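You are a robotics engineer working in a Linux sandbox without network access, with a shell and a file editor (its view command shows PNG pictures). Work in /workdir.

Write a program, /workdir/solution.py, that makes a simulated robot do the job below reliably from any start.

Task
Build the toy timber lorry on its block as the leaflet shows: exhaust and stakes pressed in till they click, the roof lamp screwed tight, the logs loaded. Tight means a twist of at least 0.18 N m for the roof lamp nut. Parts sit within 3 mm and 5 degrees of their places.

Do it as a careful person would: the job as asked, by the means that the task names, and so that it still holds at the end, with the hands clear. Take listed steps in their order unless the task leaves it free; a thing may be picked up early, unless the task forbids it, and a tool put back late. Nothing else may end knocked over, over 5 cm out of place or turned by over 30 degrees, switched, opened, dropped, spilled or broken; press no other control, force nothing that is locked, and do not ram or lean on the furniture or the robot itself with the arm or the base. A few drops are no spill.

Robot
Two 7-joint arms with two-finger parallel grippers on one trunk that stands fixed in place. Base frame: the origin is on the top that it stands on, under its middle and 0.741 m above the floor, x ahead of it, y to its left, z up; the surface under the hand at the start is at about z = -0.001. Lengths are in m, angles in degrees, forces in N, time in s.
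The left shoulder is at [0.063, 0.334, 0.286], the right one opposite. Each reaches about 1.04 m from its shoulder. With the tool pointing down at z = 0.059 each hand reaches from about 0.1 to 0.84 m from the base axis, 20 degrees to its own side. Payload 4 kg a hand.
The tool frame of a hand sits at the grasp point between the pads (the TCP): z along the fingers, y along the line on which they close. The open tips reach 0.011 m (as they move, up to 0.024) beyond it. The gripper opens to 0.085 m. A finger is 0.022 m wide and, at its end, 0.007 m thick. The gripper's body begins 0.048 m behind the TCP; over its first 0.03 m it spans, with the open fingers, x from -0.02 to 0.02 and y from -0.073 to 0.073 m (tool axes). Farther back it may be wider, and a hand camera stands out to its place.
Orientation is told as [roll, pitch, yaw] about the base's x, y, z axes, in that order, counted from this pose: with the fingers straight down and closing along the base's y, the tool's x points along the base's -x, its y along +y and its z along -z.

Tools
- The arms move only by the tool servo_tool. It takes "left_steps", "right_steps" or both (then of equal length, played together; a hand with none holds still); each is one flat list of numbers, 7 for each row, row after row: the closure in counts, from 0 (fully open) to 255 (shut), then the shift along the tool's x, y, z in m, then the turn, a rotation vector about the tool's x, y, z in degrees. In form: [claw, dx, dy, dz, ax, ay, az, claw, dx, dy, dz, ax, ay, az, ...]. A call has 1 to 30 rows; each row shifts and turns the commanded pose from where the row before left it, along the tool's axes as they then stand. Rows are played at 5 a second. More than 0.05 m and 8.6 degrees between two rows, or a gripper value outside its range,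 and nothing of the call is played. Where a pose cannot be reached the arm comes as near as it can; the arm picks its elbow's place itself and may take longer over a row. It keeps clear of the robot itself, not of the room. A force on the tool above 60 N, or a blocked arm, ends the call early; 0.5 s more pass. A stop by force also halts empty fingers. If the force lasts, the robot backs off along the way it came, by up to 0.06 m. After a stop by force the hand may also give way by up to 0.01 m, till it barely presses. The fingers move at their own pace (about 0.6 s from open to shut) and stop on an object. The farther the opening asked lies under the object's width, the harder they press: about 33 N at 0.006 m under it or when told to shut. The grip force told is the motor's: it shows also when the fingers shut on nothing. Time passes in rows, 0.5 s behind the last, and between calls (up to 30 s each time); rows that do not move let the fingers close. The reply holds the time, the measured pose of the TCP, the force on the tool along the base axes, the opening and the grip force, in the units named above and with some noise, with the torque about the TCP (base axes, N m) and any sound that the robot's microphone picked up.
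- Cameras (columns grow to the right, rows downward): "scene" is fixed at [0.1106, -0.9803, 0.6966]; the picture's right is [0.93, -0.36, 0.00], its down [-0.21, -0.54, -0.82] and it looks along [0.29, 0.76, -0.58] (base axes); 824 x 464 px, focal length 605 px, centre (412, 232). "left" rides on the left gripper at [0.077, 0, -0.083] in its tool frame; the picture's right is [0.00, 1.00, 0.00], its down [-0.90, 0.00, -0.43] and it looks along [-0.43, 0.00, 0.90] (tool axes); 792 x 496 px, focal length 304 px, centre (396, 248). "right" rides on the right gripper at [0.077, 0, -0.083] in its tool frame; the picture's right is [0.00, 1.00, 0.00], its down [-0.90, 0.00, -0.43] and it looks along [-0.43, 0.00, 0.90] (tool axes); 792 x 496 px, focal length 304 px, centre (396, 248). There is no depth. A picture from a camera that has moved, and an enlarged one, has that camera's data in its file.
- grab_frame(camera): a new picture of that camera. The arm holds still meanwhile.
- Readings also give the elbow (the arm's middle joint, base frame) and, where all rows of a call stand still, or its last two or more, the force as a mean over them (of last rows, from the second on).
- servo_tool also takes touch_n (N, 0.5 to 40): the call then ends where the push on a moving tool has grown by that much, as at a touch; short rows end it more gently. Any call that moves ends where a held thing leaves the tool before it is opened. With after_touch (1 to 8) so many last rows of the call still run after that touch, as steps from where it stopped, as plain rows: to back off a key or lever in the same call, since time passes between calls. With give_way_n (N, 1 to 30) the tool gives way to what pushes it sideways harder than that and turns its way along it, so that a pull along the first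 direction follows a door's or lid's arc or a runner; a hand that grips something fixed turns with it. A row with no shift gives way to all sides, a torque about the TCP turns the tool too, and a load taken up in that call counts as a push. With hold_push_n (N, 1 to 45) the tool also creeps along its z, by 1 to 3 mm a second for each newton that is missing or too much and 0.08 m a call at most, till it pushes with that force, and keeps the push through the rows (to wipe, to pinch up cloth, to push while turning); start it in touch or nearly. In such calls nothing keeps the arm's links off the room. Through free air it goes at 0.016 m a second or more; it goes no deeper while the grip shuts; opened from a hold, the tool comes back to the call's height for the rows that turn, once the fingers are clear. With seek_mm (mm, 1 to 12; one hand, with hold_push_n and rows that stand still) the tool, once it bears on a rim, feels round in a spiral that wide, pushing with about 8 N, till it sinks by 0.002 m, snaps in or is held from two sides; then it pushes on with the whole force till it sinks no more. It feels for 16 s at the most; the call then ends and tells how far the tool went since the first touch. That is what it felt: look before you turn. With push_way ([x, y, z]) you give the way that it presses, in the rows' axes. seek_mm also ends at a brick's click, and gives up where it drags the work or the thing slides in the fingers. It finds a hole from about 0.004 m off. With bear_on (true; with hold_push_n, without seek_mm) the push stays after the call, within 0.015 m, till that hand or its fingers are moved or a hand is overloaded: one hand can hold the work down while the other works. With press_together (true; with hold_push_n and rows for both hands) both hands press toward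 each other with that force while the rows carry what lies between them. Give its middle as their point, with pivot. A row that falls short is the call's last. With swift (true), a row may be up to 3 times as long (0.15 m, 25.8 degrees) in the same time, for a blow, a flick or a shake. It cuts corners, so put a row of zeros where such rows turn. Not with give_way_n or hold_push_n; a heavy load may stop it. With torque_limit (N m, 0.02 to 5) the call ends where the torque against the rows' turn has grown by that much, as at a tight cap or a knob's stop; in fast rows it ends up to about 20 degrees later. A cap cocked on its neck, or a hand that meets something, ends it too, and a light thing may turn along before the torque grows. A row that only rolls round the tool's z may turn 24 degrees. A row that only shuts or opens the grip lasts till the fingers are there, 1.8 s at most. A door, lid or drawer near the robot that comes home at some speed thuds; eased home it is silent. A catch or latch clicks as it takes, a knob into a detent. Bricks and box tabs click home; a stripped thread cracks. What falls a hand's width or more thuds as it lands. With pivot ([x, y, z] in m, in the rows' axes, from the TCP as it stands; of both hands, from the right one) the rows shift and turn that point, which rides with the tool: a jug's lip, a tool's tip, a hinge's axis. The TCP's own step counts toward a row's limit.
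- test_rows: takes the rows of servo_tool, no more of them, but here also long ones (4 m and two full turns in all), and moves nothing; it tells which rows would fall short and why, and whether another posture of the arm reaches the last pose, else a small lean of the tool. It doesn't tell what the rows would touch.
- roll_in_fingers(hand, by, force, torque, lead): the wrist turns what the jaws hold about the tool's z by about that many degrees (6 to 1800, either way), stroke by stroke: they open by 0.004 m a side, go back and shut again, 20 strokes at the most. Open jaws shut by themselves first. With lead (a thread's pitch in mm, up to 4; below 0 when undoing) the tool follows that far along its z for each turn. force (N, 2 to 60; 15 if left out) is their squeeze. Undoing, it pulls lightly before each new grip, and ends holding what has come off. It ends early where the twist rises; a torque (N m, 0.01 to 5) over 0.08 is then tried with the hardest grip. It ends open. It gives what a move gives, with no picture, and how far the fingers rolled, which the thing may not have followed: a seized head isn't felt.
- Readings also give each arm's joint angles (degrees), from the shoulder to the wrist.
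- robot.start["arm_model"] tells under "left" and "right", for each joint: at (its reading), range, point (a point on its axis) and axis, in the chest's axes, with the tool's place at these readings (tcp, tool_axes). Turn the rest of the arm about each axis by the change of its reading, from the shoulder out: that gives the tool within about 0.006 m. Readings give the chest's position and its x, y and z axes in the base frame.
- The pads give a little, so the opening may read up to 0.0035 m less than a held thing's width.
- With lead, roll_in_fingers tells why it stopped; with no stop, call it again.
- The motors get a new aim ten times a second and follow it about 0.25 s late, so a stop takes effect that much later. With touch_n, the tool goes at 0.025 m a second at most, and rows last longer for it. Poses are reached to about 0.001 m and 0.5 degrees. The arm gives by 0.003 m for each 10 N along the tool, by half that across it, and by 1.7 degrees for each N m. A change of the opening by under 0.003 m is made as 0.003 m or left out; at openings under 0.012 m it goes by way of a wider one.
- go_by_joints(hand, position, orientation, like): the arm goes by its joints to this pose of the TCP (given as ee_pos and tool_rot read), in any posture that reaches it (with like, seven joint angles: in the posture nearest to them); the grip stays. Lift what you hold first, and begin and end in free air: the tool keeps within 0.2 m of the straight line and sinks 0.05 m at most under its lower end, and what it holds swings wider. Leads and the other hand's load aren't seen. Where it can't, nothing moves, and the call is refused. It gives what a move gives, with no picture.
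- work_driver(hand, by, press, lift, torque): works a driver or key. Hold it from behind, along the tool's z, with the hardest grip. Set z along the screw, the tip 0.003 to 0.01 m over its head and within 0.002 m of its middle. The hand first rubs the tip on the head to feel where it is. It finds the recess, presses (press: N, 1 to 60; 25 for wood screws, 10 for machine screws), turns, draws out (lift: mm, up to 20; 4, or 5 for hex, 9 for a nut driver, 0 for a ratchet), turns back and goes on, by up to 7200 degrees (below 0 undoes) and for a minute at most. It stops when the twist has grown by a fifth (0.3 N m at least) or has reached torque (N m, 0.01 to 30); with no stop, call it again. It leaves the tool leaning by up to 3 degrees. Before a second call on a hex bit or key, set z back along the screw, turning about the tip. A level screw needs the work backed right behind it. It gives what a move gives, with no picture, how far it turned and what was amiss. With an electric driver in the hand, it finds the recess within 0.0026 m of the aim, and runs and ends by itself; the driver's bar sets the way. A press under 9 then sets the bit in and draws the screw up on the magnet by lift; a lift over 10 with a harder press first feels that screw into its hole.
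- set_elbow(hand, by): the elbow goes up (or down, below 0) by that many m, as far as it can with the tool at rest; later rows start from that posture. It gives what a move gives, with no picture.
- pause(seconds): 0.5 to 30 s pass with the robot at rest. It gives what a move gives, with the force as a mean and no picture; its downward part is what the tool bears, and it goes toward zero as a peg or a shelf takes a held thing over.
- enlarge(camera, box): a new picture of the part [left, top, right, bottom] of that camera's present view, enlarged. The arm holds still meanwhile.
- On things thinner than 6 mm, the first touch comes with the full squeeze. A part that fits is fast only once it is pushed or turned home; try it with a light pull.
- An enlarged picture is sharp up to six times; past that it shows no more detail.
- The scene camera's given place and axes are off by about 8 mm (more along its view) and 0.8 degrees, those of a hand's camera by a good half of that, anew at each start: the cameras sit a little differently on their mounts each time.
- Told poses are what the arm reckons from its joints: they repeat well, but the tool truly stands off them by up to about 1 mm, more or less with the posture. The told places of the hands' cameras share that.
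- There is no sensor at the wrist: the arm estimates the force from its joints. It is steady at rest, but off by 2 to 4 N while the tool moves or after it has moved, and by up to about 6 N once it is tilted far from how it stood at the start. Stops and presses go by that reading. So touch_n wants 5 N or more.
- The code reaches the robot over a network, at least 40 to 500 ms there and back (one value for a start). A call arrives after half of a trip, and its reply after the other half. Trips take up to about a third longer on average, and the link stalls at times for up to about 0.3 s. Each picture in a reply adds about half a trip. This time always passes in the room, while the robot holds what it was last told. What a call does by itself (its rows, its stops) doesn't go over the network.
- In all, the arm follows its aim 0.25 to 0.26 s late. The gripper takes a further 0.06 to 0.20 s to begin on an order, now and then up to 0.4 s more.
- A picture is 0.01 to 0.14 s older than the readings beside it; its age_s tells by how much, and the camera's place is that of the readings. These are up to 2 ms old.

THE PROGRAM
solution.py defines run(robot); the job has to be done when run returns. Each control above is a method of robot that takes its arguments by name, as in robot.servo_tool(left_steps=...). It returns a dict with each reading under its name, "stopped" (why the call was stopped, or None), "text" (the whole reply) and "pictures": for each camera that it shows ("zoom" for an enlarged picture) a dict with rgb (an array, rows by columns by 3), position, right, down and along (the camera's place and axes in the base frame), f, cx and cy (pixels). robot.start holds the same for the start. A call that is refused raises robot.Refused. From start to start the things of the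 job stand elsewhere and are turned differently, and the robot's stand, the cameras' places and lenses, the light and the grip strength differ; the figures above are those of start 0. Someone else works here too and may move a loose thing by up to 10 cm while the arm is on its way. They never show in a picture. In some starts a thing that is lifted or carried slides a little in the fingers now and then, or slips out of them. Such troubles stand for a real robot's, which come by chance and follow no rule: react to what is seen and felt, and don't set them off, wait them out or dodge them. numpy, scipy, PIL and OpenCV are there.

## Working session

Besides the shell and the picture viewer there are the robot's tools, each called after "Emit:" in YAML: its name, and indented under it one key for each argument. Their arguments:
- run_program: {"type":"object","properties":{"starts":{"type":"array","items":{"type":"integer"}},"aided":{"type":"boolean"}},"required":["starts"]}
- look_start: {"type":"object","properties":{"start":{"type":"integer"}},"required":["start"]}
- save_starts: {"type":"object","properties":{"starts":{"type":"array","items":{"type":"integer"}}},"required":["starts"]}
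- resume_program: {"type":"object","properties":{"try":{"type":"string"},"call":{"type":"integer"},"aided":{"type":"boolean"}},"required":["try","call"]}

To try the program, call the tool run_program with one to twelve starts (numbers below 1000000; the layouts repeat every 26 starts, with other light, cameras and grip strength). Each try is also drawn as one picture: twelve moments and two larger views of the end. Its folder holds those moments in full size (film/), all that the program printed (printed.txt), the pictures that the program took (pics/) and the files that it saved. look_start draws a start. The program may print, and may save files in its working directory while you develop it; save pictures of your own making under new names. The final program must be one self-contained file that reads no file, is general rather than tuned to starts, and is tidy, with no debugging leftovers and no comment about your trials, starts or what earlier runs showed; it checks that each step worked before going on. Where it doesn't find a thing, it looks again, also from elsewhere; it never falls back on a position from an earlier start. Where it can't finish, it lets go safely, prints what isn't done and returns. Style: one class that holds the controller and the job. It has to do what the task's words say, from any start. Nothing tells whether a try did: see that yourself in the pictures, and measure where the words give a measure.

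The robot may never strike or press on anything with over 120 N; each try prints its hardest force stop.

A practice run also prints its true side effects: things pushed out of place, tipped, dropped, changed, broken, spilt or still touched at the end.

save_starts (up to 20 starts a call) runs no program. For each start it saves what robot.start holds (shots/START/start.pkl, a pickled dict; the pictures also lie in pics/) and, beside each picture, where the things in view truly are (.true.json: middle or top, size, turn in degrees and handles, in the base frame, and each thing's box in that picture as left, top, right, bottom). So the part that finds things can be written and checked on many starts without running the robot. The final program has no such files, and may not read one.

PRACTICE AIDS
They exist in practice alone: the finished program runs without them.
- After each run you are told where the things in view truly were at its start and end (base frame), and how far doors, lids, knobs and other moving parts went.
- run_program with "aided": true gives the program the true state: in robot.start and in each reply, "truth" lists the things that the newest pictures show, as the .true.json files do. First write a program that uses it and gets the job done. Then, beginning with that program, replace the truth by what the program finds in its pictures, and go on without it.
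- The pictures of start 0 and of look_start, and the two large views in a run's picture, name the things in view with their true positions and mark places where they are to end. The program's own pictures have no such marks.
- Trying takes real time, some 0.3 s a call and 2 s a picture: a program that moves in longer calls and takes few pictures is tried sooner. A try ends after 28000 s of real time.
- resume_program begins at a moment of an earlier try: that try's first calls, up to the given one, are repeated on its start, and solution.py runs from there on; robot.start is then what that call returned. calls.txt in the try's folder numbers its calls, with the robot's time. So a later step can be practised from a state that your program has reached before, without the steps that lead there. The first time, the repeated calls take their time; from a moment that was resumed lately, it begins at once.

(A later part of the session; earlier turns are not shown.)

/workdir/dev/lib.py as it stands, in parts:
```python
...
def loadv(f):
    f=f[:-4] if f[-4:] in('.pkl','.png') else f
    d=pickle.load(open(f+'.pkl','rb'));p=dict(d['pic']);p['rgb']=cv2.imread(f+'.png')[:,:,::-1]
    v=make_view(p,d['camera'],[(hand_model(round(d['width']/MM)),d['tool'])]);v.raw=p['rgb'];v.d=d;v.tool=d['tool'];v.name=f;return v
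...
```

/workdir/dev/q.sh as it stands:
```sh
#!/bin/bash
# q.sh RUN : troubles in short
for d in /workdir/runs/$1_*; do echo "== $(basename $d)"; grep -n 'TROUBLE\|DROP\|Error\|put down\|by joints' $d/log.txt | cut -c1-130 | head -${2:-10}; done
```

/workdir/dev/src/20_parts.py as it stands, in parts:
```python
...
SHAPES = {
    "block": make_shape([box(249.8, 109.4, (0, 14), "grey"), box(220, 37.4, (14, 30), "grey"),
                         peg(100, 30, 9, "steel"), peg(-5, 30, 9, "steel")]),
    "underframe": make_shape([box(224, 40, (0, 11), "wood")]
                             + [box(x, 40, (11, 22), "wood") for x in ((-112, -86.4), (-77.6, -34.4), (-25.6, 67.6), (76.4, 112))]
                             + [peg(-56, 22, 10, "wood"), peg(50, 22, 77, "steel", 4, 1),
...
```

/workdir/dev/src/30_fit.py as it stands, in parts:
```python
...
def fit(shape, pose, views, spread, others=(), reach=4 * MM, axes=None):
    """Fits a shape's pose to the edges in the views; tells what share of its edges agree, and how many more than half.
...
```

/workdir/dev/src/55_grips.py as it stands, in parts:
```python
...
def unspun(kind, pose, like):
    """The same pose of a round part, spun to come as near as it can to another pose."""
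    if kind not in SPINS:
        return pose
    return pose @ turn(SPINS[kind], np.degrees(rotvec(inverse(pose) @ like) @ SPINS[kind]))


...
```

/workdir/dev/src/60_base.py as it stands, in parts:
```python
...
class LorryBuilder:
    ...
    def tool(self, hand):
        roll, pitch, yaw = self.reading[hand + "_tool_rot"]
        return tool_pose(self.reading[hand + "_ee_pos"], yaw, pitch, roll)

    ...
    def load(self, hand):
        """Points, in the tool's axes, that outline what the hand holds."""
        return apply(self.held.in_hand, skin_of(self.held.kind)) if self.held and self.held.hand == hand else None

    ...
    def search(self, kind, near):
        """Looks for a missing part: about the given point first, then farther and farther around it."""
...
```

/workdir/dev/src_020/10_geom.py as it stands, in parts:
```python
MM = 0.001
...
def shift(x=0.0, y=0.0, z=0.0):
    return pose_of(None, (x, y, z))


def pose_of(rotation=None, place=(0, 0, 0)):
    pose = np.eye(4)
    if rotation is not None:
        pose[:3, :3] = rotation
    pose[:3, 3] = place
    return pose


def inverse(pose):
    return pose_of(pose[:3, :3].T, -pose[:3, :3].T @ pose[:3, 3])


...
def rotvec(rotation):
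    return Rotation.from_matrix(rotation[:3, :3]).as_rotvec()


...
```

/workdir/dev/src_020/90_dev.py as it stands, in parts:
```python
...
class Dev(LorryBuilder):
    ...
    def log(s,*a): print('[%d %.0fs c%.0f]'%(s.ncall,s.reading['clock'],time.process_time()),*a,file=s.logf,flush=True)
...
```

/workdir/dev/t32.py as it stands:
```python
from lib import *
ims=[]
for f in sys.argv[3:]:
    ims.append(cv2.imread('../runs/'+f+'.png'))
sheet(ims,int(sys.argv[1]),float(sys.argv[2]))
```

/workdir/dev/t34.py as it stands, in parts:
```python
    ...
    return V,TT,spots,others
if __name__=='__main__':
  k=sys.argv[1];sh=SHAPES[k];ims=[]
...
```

```bash
cd /workdir; sed -n "64,102p" runs/023_start4/log.txt | grep -v 'elbow\|unwind\|  >' | cut -c1-170; echo ...;  sed -n "245,345p" runs/023_start4/log.txt | grep -v 'elbow\|unwind\|  >' | cut -c1-170
```

```text
[106 221s c49] === STEP wheel set [-0.03   0.     0.045]
[106 221s c49] plan wheel set left 3.6 grip (0.0 37.9 36.5 | 180.0 0.0 0.0) pick (197.4 49.5 64.9 | -172.5 7.1 -72.3) put (394.7 -199.6 84.7 | 180.0 -0.0 -75.1) 27
[110 226s c50] refit wheel set (164.6 43.8 23.3 | -7.4 0.0 106.9) share 0.85 colour 0.75 [(99, 0)] err [0.6 0.8 0.3] yaw -0 tilt 8
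[110 226s c50] plan wheel set left 3.7 grip (0.0 37.9 36.5 | 180.0 0.0 0.0) pick (197.9 47.3 63.8 | -172.5 9.9 -71.8) put (394.7 -199.6 84.7 | 180.0 -0.0 -75.1) 27
[114 230s c50] refit wheel set (164.2 43.6 22.9 | -7.4 0.0 107.0) share 0.84 colour 0.74 [(183, 0)] err [ 0.2  0.6 -0.1] yaw -0 tilt 8
[114 230s c50] plan wheel set left 3.6 grip (0.0 37.9 36.5 | 180.0 0.0 0.0) pick (197.5 47.2 63.4 | -172.5 9.9 -71.7) put (394.7 -199.6 84.7 | 180.0 -0.0 -75.1) 27
[118 237s c50] gripped wheel set width 14.1 of 13.3 off (-0.0 -0.2 0.2 | -0.1 0.1 0.1) 32.1
[121 241s c50] DROPPED wheel set [ 0.287 -0.124  0.167]
[126 247s c51] found wheel set (230.9 -93.6 35.1 | -10.5 -0.8 105.3) False err [ 0.9 -0.6  0.1] yaw -3 tilt 17
[130 252s c51] refit wheel set (230.6 -93.1 34.3 | -10.1 0.0 105.3) share 0.86 colour 0.78 [(95, 0)] err [-0.4 -0.1  0.3] yaw -3 tilt 18
[130 252s c51] TROUBLE the wheel set slipped out 
[130 252s c51] plan wheel set left 3.9 grip (0.0 37.9 36.5 | 180.0 0.0 0.0) pick (260.3 -85.0 76.9 | -169.9 0.0 -74.7) put (394.7 -199.6 84.7 | 180.0 -0.0 -75.1) 27
[135 258s c52] refit wheel set (231.2 -93.1 34.5 | -10.1 0.0 105.2) share 0.83 colour 0.76 [(94, 0)] err [ 0.2 -0.1  0.5] yaw -3 tilt 18
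[135 258s c52] plan wheel set left 4.0 grip (0.0 37.9 36.5 | 180.0 0.0 0.0) pick (261.0 -85.0 77.2 | -169.9 0.0 -74.8) put (394.7 -199.6 84.7 | 180.0 -0.0 -75.1) 27
[139 262s c52] refit wheel set (231.2 -93.0 34.3 | -10.1 -0.0 105.2) share 0.84 colour 0.73 [(184, 0)] err [ 0.2 -0.   0.3] yaw -3 tilt 18
[139 262s c52] plan wheel set left 4.0 grip (0.0 37.9 36.5 | 180.0 0.0 0.0) pick (260.9 -84.9 76.9 | -169.9 0.0 -74.8) put (394.7 -199.6 84.7 | 180.0 -0.0 -75.1) 27
[143 268s c52] gripped wheel set width 14.1 of 13.3 off (-0.3 -0.8 0.0 | -0.2 -0.2 -0.0) 31.7
[149 275s c52] in hand wheel set (-2.1 -0.1 0.1 | 0.1 3.2 -0.1) 0.84
[149 275s c52] lorry (0.0 -0.3 -0.2 | 0.2 -0.2 -0.1) 0.90
[149 275s c52] host underframe (-0.1 0.0 30.2 | -0.0 -0.0 -0.0)
[153 279s c52] in hand wheel set (-1.7 -0.0 0.1 | 0.0 2.6 -0.0) 0.85
[153 279s c52] lorry (0.2 0.5 0.2 | -0.1 -0.1 0.0) 0.92
[153 279s c52] host underframe (-0.2 -0.1 30.2 | -0.1 0.0 -0.0)
[156 286s c52]   down (0.2 -0.5 -1.3 | -0.3 -0.0 0.3) [-0.4, 0.7, 1.1]
[161 291s c53] SITS wheel set (-0.3 -0.3 0.8 | 0.2 0.0 -0.3) 0.85
[161 291s c53] === STEP wheel set [-0.082  0.     0.045]
[161 291s c53] plan wheel set right 4.1 grip (0.0 37.9 36.5 | 180.0 0.0 180.0) pick (293.9 227.3 64.4 | 172.7 0.4 80.0) put (408.0 -250.1 84.3 | -179.8 -0.2 104.8) 27
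[170 318s c53] refit wheel set (261.6 232.8 24.0 | -7.7 -0.0 79.9) share 0.87 colour 0.77 [(105, 0)] err [ 0.6 -0.2  1. ] yaw 179 tilt 10
[170 318s c53] plan wheel set right 4.0 grip (0.0 37.9 36.5 | 180.0 0.0 180.0) pick (293.8 227.0 65.3 | 172.3 -0.0 79.9) put (408.0 -250.1 84.3 | -179.8 -0.2 104.8) 27
[174 322s c53] refit wheel set (261.2 232.6 23.7 | -7.5 0.0 79.8) share 0.44 colour 0.46 [(-36, 0)] err [ 0.2 -0.4  0.7] yaw 179 tilt 10
[177 325s c54] found wheel set (293.7 320.3 18.3 | -0.1 -3.5 75.0) False err [-0.3 -0.7  0.3] yaw 0 tilt 75
[181 330s c54] refit wheel set (294.4 320.7 17.8 | 0.0 -0.0 75.0) share 0.85 colour 0.64 [(101, 0)] err [ 0.4 -0.3 -0.2] yaw 0 tilt 75
[181 330s c54] TROUBLE the wheel set is not where it was 
[181 330s c54] plan wheel set right 2.1 grip (0.0 37.9 36.5 | 180.0 0.0 180.0) pick (329.3 304.8 53.8 | -180.0 -10.0 75.0) put (408.0 -250.1 84.3 | -179.8 -0.2 104.8) 27
...
[450 957s c78] plan stake right 2.8 grip (0.0 0.0 49.0 | 180.0 0.0 180.0) pick (332.4 -424.0 54.9 | 180.0 0.1 74.8) put (333.8 -206.9 107.7 | -180.0 0.2 64.2) 26
[454 964s c78] refit stake (331.5 -423.2 5.9 | 0.0 0.0 -75.2) share 0.95 colour 0.85 [(31, 0), (12, 0)] err [-0.5 -0.2 -1.1] yaw 180 tilt 0
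[454 964s c78] plan stake right 2.9 grip (0.0 0.0 49.0 | 180.0 0.0 0.0) pick (331.5 -423.2 54.9 | -180.0 -0.0 74.8) put (333.8 -206.9 107.7 | 180.0 -0.2 -115.8) 26
[458 968s c79] refit stake (332.0 -423.6 5.7 | 0.0 0.0 -75.2) share 0.95 colour 0.85 [(62, 0)] err [-0.  -0.6 -1.3] yaw 180 tilt 0
[458 968s c79] plan stake right 2.9 grip (0.0 0.0 49.0 | 180.0 0.0 180.0) pick (332.0 -423.6 54.8 | -180.0 -0.0 74.8) put (333.8 -206.9 107.7 | -180.0 0.2 64.2) 26
[462 974s c79] gripped stake width 12.0 of 12.0 off (0.5 0.4 0.1 | -0.1 0.2 -0.0) 31.6
[468 981s c79] in hand stake (-2.2 -0.0 1.3 | 0.2 1.0 0.0) 0.54
[468 981s c79] lorry (0.5 0.1 0.2 | 0.0 -0.1 0.0) 0.92
[468 981s c79] host deck (0.1 -0.2 52.1 | 0.0 0.0 -0.1)
[472 985s c79] in hand stake (-4.5 -1.0 4.3 | -0.8 3.6 0.0) 0.79
[472 985s c79] lorry (-0.1 -0.4 0.2 | -0.0 -0.1 -0.1) 0.93
[472 985s c79] host deck (0.1 -0.2 52.1 | 0.1 0.0 -0.1)
[475 987s c79] in hand stake (-5.0 -0.0 3.9 | 0.1 3.9 -0.0) 0.77
[475 987s c79] lorry (0.1 0.3 -0.3 | -0.0 -0.0 0.0) 0.89
[475 987s c79] host deck (0.2 -0.2 52.1 | 0.0 0.0 -0.1)
[478 990s c79] in hand stake (-0.8 -0.0 0.3 | -0.0 0.6 0.0) 0.75
[478 990s c79] lorry (0.2 -0.1 0.3 | -0.0 -0.0 -0.0) 0.92
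[478 990s c79] host deck (0.1 -0.2 52.1 | 0.0 0.0 -0.1)
[481 995s c79]   down (-0.3 -0.6 -2.0 | 0.1 0.2 -0.1) [2.3, -0.6, 3.2]
[481 995s c79]   rim error -8.0
[485 1000s c79]   down (-0.6 0.1 -6.7 | 0.2 -0.2 -0.0) [0.4, -0.2, 2.8]
[486 1002s c80]   push 4 (1.9 -0.1 -3.8 | 0.1 0.0 -0.1) [0.0, 0.4, 20.3] 
[487 1003s c80]   push 7 (3.3 -0.2 -1.1 | -0.1 0.1 -0.2) [0.2, 2.1, 20.1] 
[488 1004s c80]   push 10 (4.2 0.1 1.8 | 0.0 0.3 -0.2) [-0.1, 3.6, 20.1] 
[489 1005s c80]   push 13 (4.0 -0.2 4.1 | 0.1 0.2 -0.3) [-0.3, 2.5, 22.7] 
[498 1019s c80]   down (0.4 -0.4 6.6 | 0.3 0.0 0.1) [1.2, 1.4, 2.6]
[502 1024s c80] SITS stake (-1.7 1.4 0.2 | -0.7 -0.8 0.0) 0.15
[508 1035s c80] lorry (-0.5 0.6 -0.0 | -0.1 -0.0 0.1) 0.86
[508 1035s c80] host deck (0.0 0.1 52.0 | -0.0 0.1 -0.2)
[508 1035s c80] SITS stake (-1.8 -1.7 0.3 | -1.4 -2.2 0.0) 0.08
[508 1035s c80] refit stake (340.4 -207.4 44.3 | 0.0 -9.1 40.0) share 0.22 colour 0.33 [(-25, 0)] err [ -4.6 -18.   -6. ] yaw -126 tilt 90
[511 1038s c81] found stake (372.0 -191.2 68.5 | -1.0 -1.8 9.0) False err [-6.8  5.1 -2.5] yaw -65 tilt 3
[514 1046s c81] refit stake (379.3 -192.5 57.8 | -0.0 -3.6 66.1) share 0.94 colour 0.56 [(15, 0), (2, 0)] err [ 0.6  1.1 -1.3] yaw -8 tilt 0
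[514 1046s c83] found stake (336.9 -218.2 73.3 | -107.9 84.4 -31.4) False err [ 0.8 -1.9 -2.5] yaw 163 tilt 90
[518 1052s c83] refit stake (335.9 -216.7 74.7 | 0.0 90.0 76.3) share 0.88 colour 0.77 [(37, 0), (6, 0)] err [-0.2 -0.4 -0.3] yaw -90 tilt 90
[518 1052s c83] TROUBLE the stake is not where it was 
[518 1052s c86] plan stake NONE
[518 1052s c87] plan stake right 3.0 grip (0.0 0.0 55.5 | 180.0 0.0 180.0) pick (344.3 -465.0 61.2 | 180.0 0.0 84.8) put (333.0 -207.3 114.4 | -180.0 0.1 54.2) 26
[522 1061s c87] refit stake (343.6 -466.1 5.7 | -0.0 0.0 -75.2) share 0.98 colour 0.70 [(33, 0), (15, 0)] err [ 0.6 -0.1 -1.3] yaw 180 tilt 0
[522 1061s c88] plan stake right 3.1 grip (0.0 0.0 55.5 | 180.0 0.0 180.0) pick (343.6 -466.1 61.2 | -180.0 -0.0 84.8) put (333.0 -207.3 114.4 | -180.0 0.1 54.2) 26
[526 1067s c88] refit stake (343.0 -466.3 6.0 | -0.0 0.0 -75.2) share 0.98 colour 0.80 [(65, 0)] err [-0.  -0.3 -1. ] yaw 180 tilt 0
[526 1067s c88] plan stake right 3.1 grip (0.0 0.0 55.5 | 180.0 0.0 180.0) pick (343.0 -466.3 61.5 | -180.0 -0.0 84.8) put (333.0 -207.3 114.4 | -180.0 0.1 54.2) 26
[530 1073s c88] gripped stake width 11.5 of 12.0 off (0.3 -0.1 0.5 | 0.1 -0.0 0.1) 31.8
[535 1080s c89] in hand stake (-2.3 0.1 1.6 | 0.3 3.1 -0.0) 0.72
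[535 1080s c89] lorry (0.3 -0.8 -0.1 | -0.0 -0.0 -0.1) 0.89
[535 1080s c89] host deck (0.1 -0.1 52.1 | 0.0 0.0 -0.1)
[539 1084s c89] in hand stake (0.7 -0.1 -0.5 | -0.4 -2.0 0.0) 0.63
[539 1084s c89] lorry (0.0 0.2 0.2 | -0.0 -0.0 -0.0) 0.90
[539 1084s c89] host deck (0.2 -0.1 52.1 | 0.0 0.0 -0.1)
[542 1088s c89]   down (0.7 -0.1 -17.8 | 0.3 0.3 0.1) [1.3, 0.6, 2.4]
[542 1088s c89]   rim error 7.7
[546 1092s c89]   down (-0.4 0.0 -9.4 | -0.2 -0.2 0.1) [2.9, -1.0, 1.9]
[549 1096s c89]   down (-0.5 0.1 -9.0 | -0.2 -0.2 -0.4) [1.8, -0.4, 2.4]
[552 1100s c89]   down (-0.2 0.1 -9.5 | 0.3 -0.2 0.1) [1.0, -1.2, 3.0]
[555 1103s c89]   down (-0.7 -0.5 -9.4 | 0.0 -0.0 -0.1) [1.1, -0.2, 2.3]
[558 1107s c89]   down (-0.0 -0.1 -8.7 | 0.0 -0.0 -0.1) [1.3, 0.3, 1.8]
[561 1111s c89]   down (-0.5 -0.6 -9.5 | 0.0 -0.0 -0.1) [1.3, -0.1, 0.8]
[564 1115s c89]   down (-0.3 -0.7 -8.5 | 0.0 -0.0 -0.1) [1.4, 0.4, 1.1]
[570 1121s c89] in hand stake (0.7 0.1 -0.7 | 0.6 -4.2 -0.0) 0.65
[570 1121s c89] lorry (-0.1 -0.0 -0.1 | 0.1 -0.0 0.0) 0.92
[570 1121s c89] host deck (0.0 -0.1 52.1 | 0.0 0.0 -0.1)
[574 1124s c89] in hand stake (-1.2 -1.2 1.5 | -1.1 0.9 -0.0) 0.78
[574 1124s c90] lorry (0.1 0.0 0.1 | -0.0 0.0 -0.0) 0.92
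[574 1124s c90] host deck (0.1 -0.1 52.1 | 0.1 0.0 -0.1)
[577 1128s c90]   down (1.3 0.2 -16.8 | -0.1 0.1 0.1) [0.4, -1.8, 2.1]
[577 1128s c90]   rim error 6.9
[581 1133s c90]   down (0.7 0.3 -10.2 | -0.1 0.1 0.1) [2.2, 0.0, 1.5]
[584 1136s c90]   down (0.5 -0.3 -10.1 | -0.1 0.1 0.1) [1.5, -0.4, 2.4]
[587 1140s c90]   down (0.3 -0.7 -10.0 | -0.1 0.1 0.1) [2.1, 0.4, 2.4]
[590 1144s c90]   down (0.8 0.1 -10.0 | 0.2 -0.2 -0.0) [1.7, -1.4, 2.1]
[593 1148s c90]   down (0.9 -0.4 -9.6 | 0.2 -0.2 -0.0) [1.4, -1.5, 1.2]
[596 1152s c90]   down (-0.0 0.2 -10.2 | -0.2 0.1 -0.0) [1.4, -1.4, 2.6]
[599 1155s c90]   down (0.3 0.1 -9.7 | -0.2 0.1 -0.0) [1.9, -0.5, 3.2]
[602 1159s c90]   down (-0.0 -0.1 -9.8 | -0.2 0.1 0.1) [2.0, 0.2, 2.2]
[605 1163s c90]   down (0.7 -0.1 -9.9 | -0.2 -0.0 0.1) [2.2, -1.2, 3.1]
[608 1167s c90]   down (0.3 -0.5 -9.1 | -0.1 0.1 0.1) [0.7, -1.1, 2.4]
[611 1170s c90]   down (0.4 -0.8 -9.9 | -0.2 0.1 0.1) [0.6, -1.5, 3.0]
[614 1174s c90]   down (0.6 -0.5 -9.8 | -0.2 0.1 0.1) [1.2, -2.1, 3.2]
[620 1180s c90] in hand stake (-0.8 0.0 0.4 | 0.0 1.0 -0.0) 0.74
```

```bash
cd /workdir/dev; cat > t38.py <<'E'
# t38.py RUN clock0 clock1 : list the views in that time
from lib import *
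for f in sorted(glob.glob(f'../runs/{sys.argv[1]}/v*.pkl')):
    d=pickle.load(open(f,'rb'))
    if float(sys.argv[2])<=d['read']['clock']<=float(sys.argv[3]): print(f[8:-4],end=' ')
E
python t38.py 023_start4 978 992; python t38.py 023_start4 1078 1086; python t32.py 3 0.66 $(python t38.py 023_start4 978 992) $(python t38.py 023_start4 1078 1086)
```

```text
023_start4/v071 023_start4/v072 023_start4/v073 023_start4/v074 023_start4/v083 023_start4/v084 
```

View /workdir/dev/m.png

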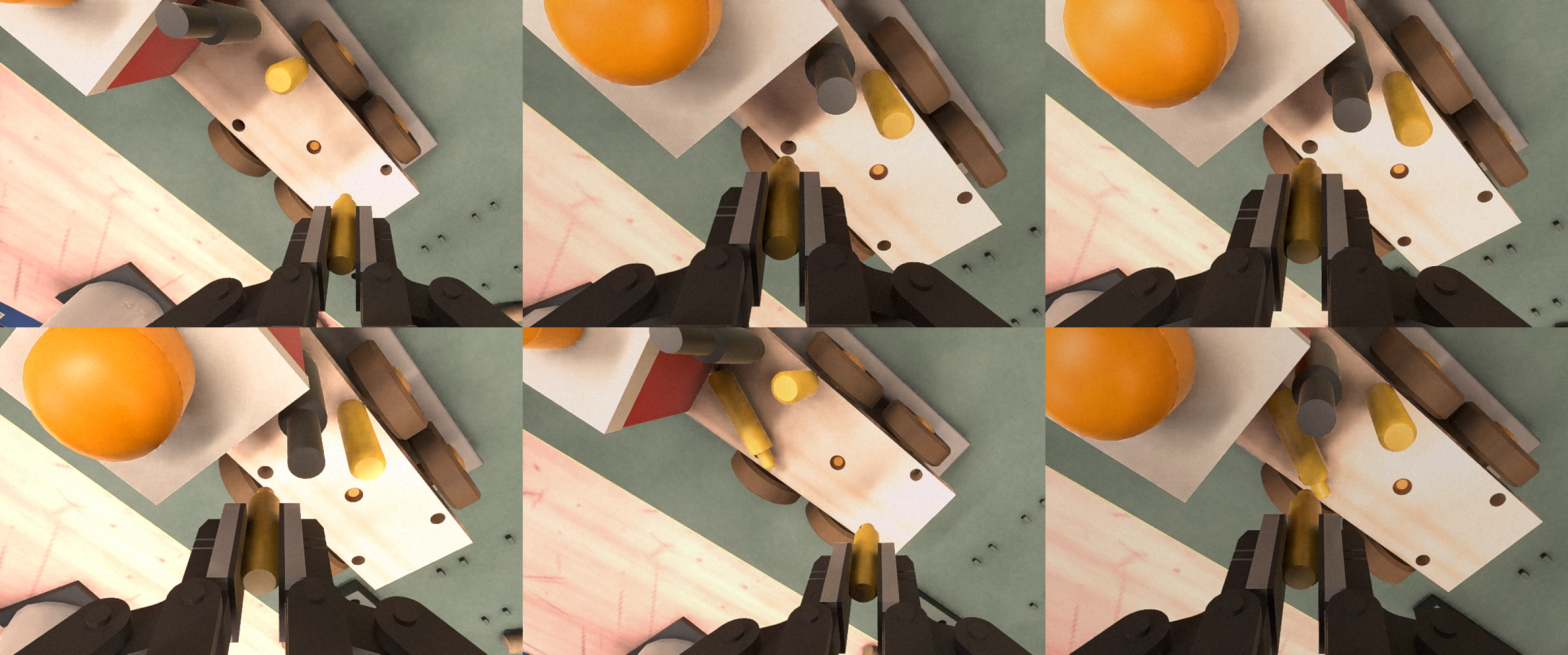

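```bash
cd /workdir/dev; cat > t39.py <<'E'
from lib import *
import re,warnings;warnings.filterwarnings('ignore',message='Gimbal')
def parse(t):
    a=[float(x) for x in t.replace('|',' ').split()];return pose_of(Rotation.from_euler('xyz',a[3:],degrees=True).as_matrix(),np.array(a[:3])*MM)
def held_views(run):
    clocks={}
    for f in sorted(glob.glob(f'../runs/{run}/v*.pkl')): clocks.setdefault('%.0f'%pickle.load(open(f,'rb'))['read']['clock'],f)
    n=0
    for l in open(f'../runs/{run}/log.txt'):
        m=re.search(r'plan (.*) (left|right) \S+ grip \((.*?)\)',l)
        if m: grip=parse(m[3])
        m=re.search(r'gripped .* off \((.*?)\)',l)
        if m: off=parse(m[1]);nom=shift(-off[0,3],0,-off[2,3])@inverse(grip);n+=1;pushed=False
        if '  down' in l: pushed=True
        m=re.search(r' (\d+)s c\d+\] in hand (.*) \(',l)
        if m and not pushed and m[1] in clocks: yield n,m[2],nom,clocks[m[1]]
def f1(T,nom):
    D=T@inverse(nom);return '%5.1f %5.1f %5.1f r%5.1f'%(*(D[:3,3]*1e3),np.degrees(rotvec(D))[1])
if __name__=='__main__':
  kinds=sys.argv[1].split(',')
  for run in sys.argv[2:]:
    for n,kind,nom,f in held_views(run):
        if kind not in kinds: continue
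        v=loadv(f);sh=SHAPES[kind];o=f'{run} {f[-8:-4]} g{n:2d} {kind[:4]}'
        for spread in ([.001*MM,.3*MM,.001*MM,.001,.001,.001],[.1*MM,.3*MM,1*MM,.3,.2,.3],[2*MM,.3*MM,2*MM,1,4,1]):
            r=fit(sh,v.tool@nom,[v],spread,reach=2*MM,axes=v.tool);o+=' | %s %.2f'%(f1(unspun(kind,inverse(v.tool)@r.pose,nom),nom) if spread[0]>1e-5 else '',r.share)
        print(o)
E
python t39.py stake,exhaust 023_start4 021_start4 021_start2 020_start3 | head -70
```

```text
023_start4 v045 g 7 exha |  0.56 |  -0.3  -0.1  -0.5 r  0.2 0.73 |  -2.0  -0.1   1.1 r  1.0 0.74
023_start4 v046 g 7 exha |  0.62 |  -0.2   0.0  -0.6 r  0.1 0.70 |  -2.5  -0.0   1.6 r  1.0 0.78
023_start4 v067 g11 stak |  0.63 |  -0.1   0.3  -0.5 r  0.1 0.73 |  -2.1  -0.4   1.5 r  1.2 0.54
023_start4 v068 g11 stak |  0.75 |  -0.1   0.3  -0.6 r  0.1 0.79 |  -2.1   0.1   1.3 r  1.3 0.69
023_start4 v071 g12 stak |  0.63 |  -0.1   0.2  -0.7 r  0.1 0.77 |  -2.2  -0.0   1.4 r  1.0 0.54
023_start4 v072 g12 stak |  0.71 |  -0.1   0.2  -0.7 r  0.1 0.87 |  -1.0  -0.1   0.2 r  0.5 0.53
023_start4 v073 g12 stak |  0.73 |  -0.1   0.2  -0.7 r  0.1 0.96 |  -1.3   0.1   0.5 r  0.6 0.65
023_start4 v074 g12 stak |  0.70 |  -0.1   0.2  -0.8 r  0.0 0.93 |  -1.2   0.1   0.4 r  0.4 0.61
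023_start4 v083 g13 stak |  0.58 |  -0.1   0.3  -0.4 r  0.1 0.69 |  -2.1   0.0   1.6 r  1.6 0.62
023_start4 v084 g13 stak |  0.78 |  -0.2   0.1  -0.4 r  0.2 0.84 |  -1.5  -0.0   1.0 r  1.1 0.63
023_start4 v093 g14 stak |  0.54 |  -0.1   0.1  -0.7 r  0.1 0.68 |  -1.4   0.0   0.7 r  0.8 0.61
023_start4 v094 g14 stak |  0.66 |  -0.1   0.2  -0.8 r  0.1 0.77 |  -0.5   0.3  -0.5 r  0.5 0.62
023_start4 v116 g15 stak |  0.79 |  -0.1  -0.0  -0.3 r  0.0 0.79 |  -0.2  -0.0   0.1 r -0.3 0.79
023_start4 v119 g16 stak |  0.80 |   0.0   0.2  -0.0 r -0.0 0.80 |  -5.5  -1.0   3.7 r  6.3 0.73
023_start4 v120 g16 stak |  0.74 |   0.0   0.2   0.5 r  0.0 0.78 |  -2.2  -1.1   1.2 r  3.7 0.68
021_start4 v037 g 6 exha |  0.70 |  -0.2  -0.0  -0.2 r  0.2 0.73 |  -1.7  -0.1   1.4 r  1.3 0.76
021_start4 v038 g 6 exha |  0.71 |  -0.3   0.0  -0.2 r  0.3 0.70 |  -1.9   0.0   1.5 r  1.2 0.77
021_start4 v064 g11 stak |  0.58 |  -0.1  -0.9  -0.5 r  0.1 0.60 |  -1.8  -1.0   0.9 r  1.8 0.66
021_start4 v065 g11 stak |  0.68 |  -0.1  -1.0  -0.3 r  0.1 0.74 |  -2.0  -1.1   1.3 r  2.0 0.76
021_start4 v075 g13 stak |  0.56 |  -0.1   0.1  -1.0 r  0.1 0.84 |  -1.4  -0.1   0.3 r  0.4 0.56
021_start4 v076 g13 stak |  0.68 |  -0.1  -0.9  -1.2 r  0.0 0.71 |  -5.7  -1.0   4.3 r  4.1 0.74
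021_start4 v079 g14 stak |  0.73 |  -0.1   0.2  -0.5 r  0.1 0.77 |  -2.0   0.1   1.3 r  1.3 0.59
021_start4 v080 g14 stak |  0.76 |  -0.1   0.2  -0.6 r  0.1 0.79 |  -1.1   0.1   0.4 r  0.7 0.60
021_start4 v081 g14 stak |  0.74 |  -0.1   0.1  -0.6 r  0.1 0.88 |  -1.3   0.0   0.6 r  0.4 0.62
021_start4 v082 g14 stak |  0.73 |  -0.1   0.1  -0.5 r  0.1 0.85 |  -1.2   0.1   0.6 r  0.5 0.60
021_start2 v039 g 6 exha |  0.74 |  -0.3  -0.2  -0.4 r  0.2 0.74 |  -2.9  -0.1   2.2 r  1.4 0.77
021_start2 v040 g 6 exha |  0.72 |  -0.4  -0.2  -0.3 r  0.3 0.76 |  -1.6  -0.2   0.8 r  0.6 0.75
021_start2 v066 g11 stak |  0.87 |   0.0   0.2  -0.7 r  0.0 0.92 |   0.1   0.1  -0.8 r  0.4 0.86
021_start2 v067 g11 stak |  0.89 |  -0.1   0.1  -0.5 r  0.1 0.91 |  -0.0   0.1  -0.6 r  0.2 0.90
021_start2 v070 g12 stak |  0.90 |   0.1   0.2  -0.3 r -0.0 0.94 |   0.8   0.2  -1.1 r -0.2 0.93
021_start2 v071 g12 stak |  0.89 |  -0.0   0.1  -0.2 r  0.0 0.89 |  -0.4   0.1   0.2 r  0.1 0.89
021_start2 v074 g13 stak |  0.91 |   0.1   0.1  -0.7 r -0.1 0.95 |   0.8   0.1  -1.5 r -0.0 0.95
021_start2 v075 g13 stak |  0.93 |  -0.1   0.1  -0.6 r  0.0 0.92 |   0.8   0.1  -1.5 r -0.5 0.93
020_start3 v037 g 6 exha |  0.65 |  -0.2   0.0  -0.2 r  0.1 0.67 |  -1.5   0.0   1.1 r  0.7 0.66
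020_start3 v038 g 6 exha |  0.59 |  -0.2   0.0  -0.3 r  0.1 0.61 |  -2.3   0.1   1.7 r  0.7 0.66
020_start3 v039 g 6 exha |  0.62 |  -0.1   0.0  -0.4 r  0.0 0.64 |  -2.4   0.0   1.9 r  0.6 0.69
020_start3 v070 g11 stak |  0.80 |   0.0   0.2  -1.0 r  0.0 0.89 |   0.8   0.1  -1.9 r -0.2 0.93
020_start3 v071 g11 stak |  0.75 |   0.1   0.1  -1.1 r -0.1 0.96 |   1.0   0.1  -2.0 r -0.5 0.95
020_start3 v075 g12 stak |  0.77 |  -0.0   0.2  -0.6 r  0.1 0.80 |  -0.4   0.1  -0.3 r  0.6 0.74
020_start3 v076 g12 stak |  0.84 |  -0.0   0.1  -0.6 r  0.1 0.88 |   0.2   0.1  -0.9 r  0.3 0.91
020_start3 v080 g13 stak |  0.80 |  -0.1  -0.5   0.1 r  0.1 0.78 |  -2.0  -0.4   2.1 r  1.6 0.79
020_start3 v081 g13 stak |  0.78 |  -0.2  -0.1   0.0 r  0.1 0.74 |  -1.0  -0.1   0.9 r  0.7 0.74
020_start3 v085 g14 stak |  0.69 |   0.1  -0.2  -0.6 r -0.1 0.73 |   1.9  -0.2  -2.3 r -1.3 0.75
020_start3 v086 g14 stak |  0.75 |  -0.1  -0.2  -0.5 r  0.1 0.76 |  -1.7  -0.1   1.1 r  0.6 0.78
020_start3 v087 g14 stak |  0.77 |  -0.2  -0.1  -0.4 r  0.2 0.82 |  -3.1  -0.6   2.6 r  2.0 0.84
```

```bash
cd /workdir/dev; R=$(cd ../runs; ls -d 020_* 021_* 023_* 015_* 012_*); python t39.py "stake,exhaust,underframe,deck,cab,bonnet,nut,log,wheel set" $R > o1.txt; wc -l o1.txt; python - <<'E'
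import numpy as np,collections
D=collections.defaultdict(list)
for l in open('/workdir/dev/o1.txt'):
    p=l.split('|');k=p[0].split()[-1];a=[float(x) for x in p[2].replace('r',' ').split()];b=[float(x) for x in p[3].replace('r',' ').split()]
    D[k].append([float(p[1])]+a+b)
    if a[-1]<0.58 or b[-1]-a[-1]>0.09 or abs(a[2])>1.6: print(l,end='')
np.set_printoptions(precision=2,suppress=True,linewidth=200)
for k,v in D.items(): v=np.array(v);print(k,len(v),np.median(v,0),'\n      ',v.std(0))
E
```

```text
476 o1.txt
015_start2 v045 g 7 bonn |  0.30 |   0.0   0.6  -0.7 r -0.2 0.31 |   1.1   0.9   1.9 r -5.6 0.49
015_start2 v046 g 7 bonn |  0.25 |   0.1   0.6   0.3 r -0.1 0.22 |   2.2   0.2   0.2 r -6.5 0.50
020_start1 v084 g14 log |  0.78 |  -0.2  -0.1  -2.0 r  0.1 0.86 |  -0.3  -0.1  -1.8 r  0.2 0.86
020_start1 v085 g14 log |  0.86 |  -0.2  -0.0  -2.0 r  0.2 0.89 |  -0.4  -0.0  -1.7 r  0.6 0.89
020_start1 v090 g15 log |  0.68 |  -0.2  -0.1  -2.7 r  0.1 0.85 |  -0.3  -0.1  -2.8 r -0.3 0.86
020_start1 v091 g15 log |  0.75 |  -0.3  -0.0  -2.4 r  0.2 0.87 |  -0.4  -0.0  -2.4 r  0.1 0.88
020_start3 v092 g15 log |  0.84 |   0.3  -0.1  -1.7 r -0.3 0.86 |   0.8  -0.0  -2.6 r -0.6 0.84
020_start3 v096 g16 log |  0.49 |   3.0   0.2  -5.4 r  0.1 0.65 |  -3.0  -0.1  -2.7 r  6.5 0.84
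020_start3 v097 g16 log |  0.52 |   0.1   0.2  -5.2 r  0.1 0.67 |  -3.1  -0.1  -2.5 r  6.8 0.79
020_start7 v088 g15 log |  0.89 |  -0.0   0.1  -1.7 r  0.1 0.92 |  -0.1   0.1  -1.8 r  0.4 0.92
020_start9 v072 g12 stak |  0.75 |  -0.0   0.1  -0.2 r  0.0 0.78 |   0.5   0.1  -0.9 r -0.8 0.90
020_start9 v082 g14 log |  0.86 |  -0.2   0.0  -1.8 r  0.2 0.84 |  -0.5   0.1  -1.3 r  1.1 0.85
021_start0 v040 g 6 exha |  0.70 |  -0.3   0.1   0.9 r  0.2 0.71 |  -2.2   0.1   3.0 r  0.9 0.80
021_start0 v044 g 7 bonn |  0.27 |  -0.1   0.0   4.6 r  0.4 0.75 |  -1.1   0.1   3.6 r  4.3 0.61
021_start0 v045 g 7 bonn |  0.33 |   0.1   0.0   1.1 r -0.0 0.33 |  -1.4  -0.3   3.9 r  4.1 0.61
021_start0 v056 g 9 nut |  0.31 |   0.0   0.0  -2.3 r  0.0 0.85 |   0.6   0.1  -3.2 r -0.2 0.89
021_start0 v057 g 9 nut |  0.35 |   0.0   0.0  -2.5 r -0.0 0.88 |   0.6   0.0  -3.3 r -0.3 0.88
021_start0 v065 g11 stak |  0.65 |  -0.0   0.1  -0.2 r -0.0 0.65 |  -3.2  -0.1   3.5 r  1.5 0.76
021_start4 v026 g 4 whee |  0.25 |  -0.2   0.1   1.0 r  0.0 0.38 |   1.9   0.5  -1.0 r  0.0 0.41
021_start4 v027 g 4 whee |  0.29 |  -0.3   0.3   1.5 r  0.0 0.44 |   0.8  -0.3  -0.6 r -0.0 0.45
021_start4 v060 g10 nut |  0.43 |   0.0  -0.1  -2.5 r -0.0 0.81 |   0.5  -0.1  -3.2 r -0.1 0.79
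021_start5 v021 g 3 whee |  0.15 |  -0.2  -0.1   0.9 r -0.0 0.19 |  -0.6  -0.1   0.7 r -0.0 0.21
021_start5 v022 g 3 whee |  0.16 |  -0.1  -0.9   0.1 r  0.0 0.16 |  -1.2  -1.0   1.2 r  0.0 0.18
021_start5 v023 g 3 whee |  0.25 |  -0.5  -0.1  -0.5 r -0.0 0.26 |  -1.0  -0.3   0.4 r  0.0 0.26
021_start5 v024 g 3 whee |  0.13 |  -0.5  -0.2  -0.0 r  0.0 0.17 |  -1.1  -0.4   0.7 r -0.0 0.17
021_start5 v025 g 3 whee |  0.14 |  -0.2  -0.2   1.1 r -0.0 0.16 |   0.5  -0.4   0.7 r  0.0 0.18
023_start11 v084 g15 log |  0.88 |   0.2  -0.1  -1.9 r -0.4 0.91 |   0.6  -0.0  -2.4 r -1.3 0.92
unde 36 [ 0.91 -0.05  0.   -0.2   0.    0.93 -0.05  0.   -0.2   0.    0.93] 
       [0.02 0.25 0.05 0.24 0.13 0.02 0.33 0.06 0.23 0.17 0.02]
whee 110 [ 0.82 -0.2   0.1   0.45  0.    0.82 -0.2   0.1   0.4   0.    0.82] 
       [0.18 0.19 0.28 0.45 0.03 0.15 0.41 0.32 0.45 0.05 0.14]
deck 31 [ 0.94 -0.2   0.    0.1  -0.1   0.96 -0.2   0.    0.1  -0.1   0.96] 
       [0.12 0.26 0.09 0.33 0.17 0.02 0.41 0.08 0.31 0.2  0.02]
exha 31 [ 0.68 -0.2   0.   -0.2   0.1   0.72 -1.5   0.    1.1   0.7   0.75] 
       [0.06 0.11 0.1  0.56 0.09 0.04 0.69 0.12 0.82 0.36 0.04]
bonn 30 [ 0.93 -0.1   0.    0.   -0.1   0.93 -0.25  0.    0.1  -0.2   0.94] 
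       [0.23 0.22 0.19 0.92 0.26 0.21 0.66 0.21 1.02 1.92 0.16]
cab 28 [ 0.93 -0.1   0.   -0.2  -0.1   0.94 -0.2   0.   -0.1  -0.1   0.94] 
       [0.03 0.33 0.03 0.21 0.15 0.03 0.44 0.03 0.16 0.13 0.03]
nut 35 [ 0.85  0.    0.   -0.4   0.    0.86  0.    0.    0.2  -0.1   0.86] 
       [0.16 0.08 0.06 0.83 0.03 0.05 0.56 0.11 1.2  0.87 0.05]
stak 116 [ 0.78 -0.1   0.1  -0.5   0.1   0.84 -0.7   0.1   0.3   0.4   0.83] 
       [0.09 0.09 0.25 0.43 0.08 0.07 1.51 0.33 1.58 1.09 0.1 ]
log 59 [ 0.85  0.1   0.   -1.1   0.    0.86  0.1   0.   -1.2   0.3   0.86] 
       [0.08 0.43 0.09 1.16 0.16 0.05 0.72 0.08 0.91 1.28 0.04]
```

```bash
cd /workdir; sed -n "100,116p" runs/023_start6/log.txt | grep -v 'elbow\|unwind\|  >' | cut -c1-170; grep 'found deck' runs/023_start6/log.txt; echo; dev/q.sh 023 8 | head -9;  n=$(grep -n '=== STEP log' runs/023_start11/log.txt | tail -1 | cut -d: -f1); grep 'found log' runs/023_start11/log.txt | head -4; sed -n "$n,+14p" runs/023_start11/log.txt | cut -c1-200
```

```text
[176 391s c45] lorry (0.1 0.5 0.0 | 0.0 -0.0 -0.0) 0.88
[176 391s c45] host underframe (-0.6 -0.2 30.1 | 0.0 0.1 0.1)
[179 399s c45]   down (0.3 0.1 -0.2 | 0.3 -0.1 -0.1) [0.8, 0.7, 3.6]
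[184 405s c45] SITS wheel set (-0.1 0.3 0.3 | 0.0 -0.0 0.1) 0.86
[184 405s c45] === STEP deck [0.    0.    0.052]
[184 405s c45] plan deck NONE
[187 410s c45] refit deck (151.7 -264.8 5.5 | 12.2 1.6 -80.1) share 0.95 colour 0.66 [(227, 0), (214, 0), (130, 0), (68, 0)] err [-0.4  0.6  0.7] yaw -0 tilt 12
[191 420s c46] refit deck (152.4 -266.7 5.7 | 12.0 1.6 -80.1) share 0.93 colour 0.74 [(424, 0)] err [ 0.3 -1.4  0.9] yaw -0 tilt 12
[191 420s c46] plan deck NONE
[191 420s c46] plan deck NONE
[191 420s c46] plan deck NONE
[191 420s c47] plan deck NONE
[191 420s c47] TROUBLE the deck lies where no hand can grip it 
[191 420s c47] plan deck NONE
[194 428s c47] refit deck (151.8 -266.1 5.1 | 12.2 1.5 -80.0) share 0.94 colour 0.55 [(223, 0)] err [-0.3 -0.7  0.4] yaw -0 tilt 12
[197 435s c48] refit deck (152.4 -266.8 5.3 | 11.8 1.5 -80.1) share 0.93 colour 0.63 [(426, 0)] err [ 0.4 -1.4  0.5] yaw -0 tilt 12
[41 110s c12] found deck (152.4 -265.3 5.7 | 12.2 1.5 -80.1) True err [0.3 0.1 1. ] yaw -0 tilt 12

== 023_start11
223:[400 800s c62] put down at (413.8 157.8 7.6 | 0.0 -0.0 177.9) tool (408.7 158.0 38.3 | 180.0 -15.0 -2.1)
404:[714 1597s c120] TROUBLE the log lies where no hand can grip it 
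416:[733 1676s c147] TROUBLE the log lies where no hand can grip it 
427:[750 1750s c174] TROUBLE the log lies where no hand can grip it 
438:[767 1826s c202] TROUBLE the log lies where no hand can grip it 
451:[786 1907s c230] TROUBLE the log lies where no hand can grip it 
464:[805 1990s c257] TROUBLE the log lies where no hand can grip it 
477:[824 2067s c284] TROUBLE the log lies where no hand can grip it 
[36 92s c25] found log (481.4 -316.3 18.4 | 12.2 -0.7 118.1) True err [ 1.4 -0.3  0.4] yaw -180 tilt 11
[36 92s c25] found log (310.7 -416.5 18.0 | 0.9 2.2 159.4) True err [ 0.7 -0.5  1. ] yaw 0 tilt 11
[36 92s c25] found log (171.4 -351.1 5.4 | 8.9 5.6 96.7) True err [-0.6 -1.1 -1.6] yaw -178 tilt 68
[696 1537s c92] === STEP log [-0.057  0.     0.086]
[696 1537s c97] plan log NONE
[701 1555s c97] refit log (171.7 -349.6 6.6 | 0.0 0.0 94.9) share 0.93 colour 0.79 [(65, 0)] err [-0.3  0.4 -0.4] yaw 180 tilt 68
[702 1558s c97] elbow right [ 72.3  44.6  -2.8 127.9  21.4  53.8 153.9] [-0.016  0.004  0.001]
[706 1570s c98] refit log (172.3 -350.1 6.5 | 0.0 -0.0 94.9) share 0.85 colour 0.79 [(104, 0)] err [ 0.3 -0.1 -0.5] yaw 180 tilt 68
[706 1570s c98] plan log left 6.8 grip (0.0 0.0 22.0 | 180.0 0.0 180.0) pick (176.1 -349.8 28.2 | 170.0 0.0 -85.1) put (351.0 -81.7 116.9 | 180.0 -0.1 -83.2) 30
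[708 1578s c99] unwind right [ -3.   16.3  59.5  86.7 -14.   85.2  17.6]
[714 1597s c99] refit log (170.0 -351.2 3.0 | -0.0 5.3 98.6) share 0.81 colour 0.55 [(48, 0)] err [-2.  -1.2 -4. ] yaw -176 tilt 68
[714 1597s c103] plan log NONE
[714 1597s c108] plan log NONE
[714 1597s c114] plan log NONE
[714 1597s c120] plan log NONE
[714 1597s c120] TROUBLE the log lies where no hand can grip it 
[714 1597s c126] plan log NONE
[717 1629s c126] refit log (173.3 -350.7 6.6 | 0.0 0.0 95.0) share 0.89 colour 0.43 [(60, 0)] err [ 1.3 -0.7 -0.4] yaw 180 tilt 68
```

```bash
cd /workdir/dev; python t32.py 2 0.8 $(python t38.py 023_start6 408 421) $(python t38.py 023_start11 1550 1572)
```

```text
(no output)
```

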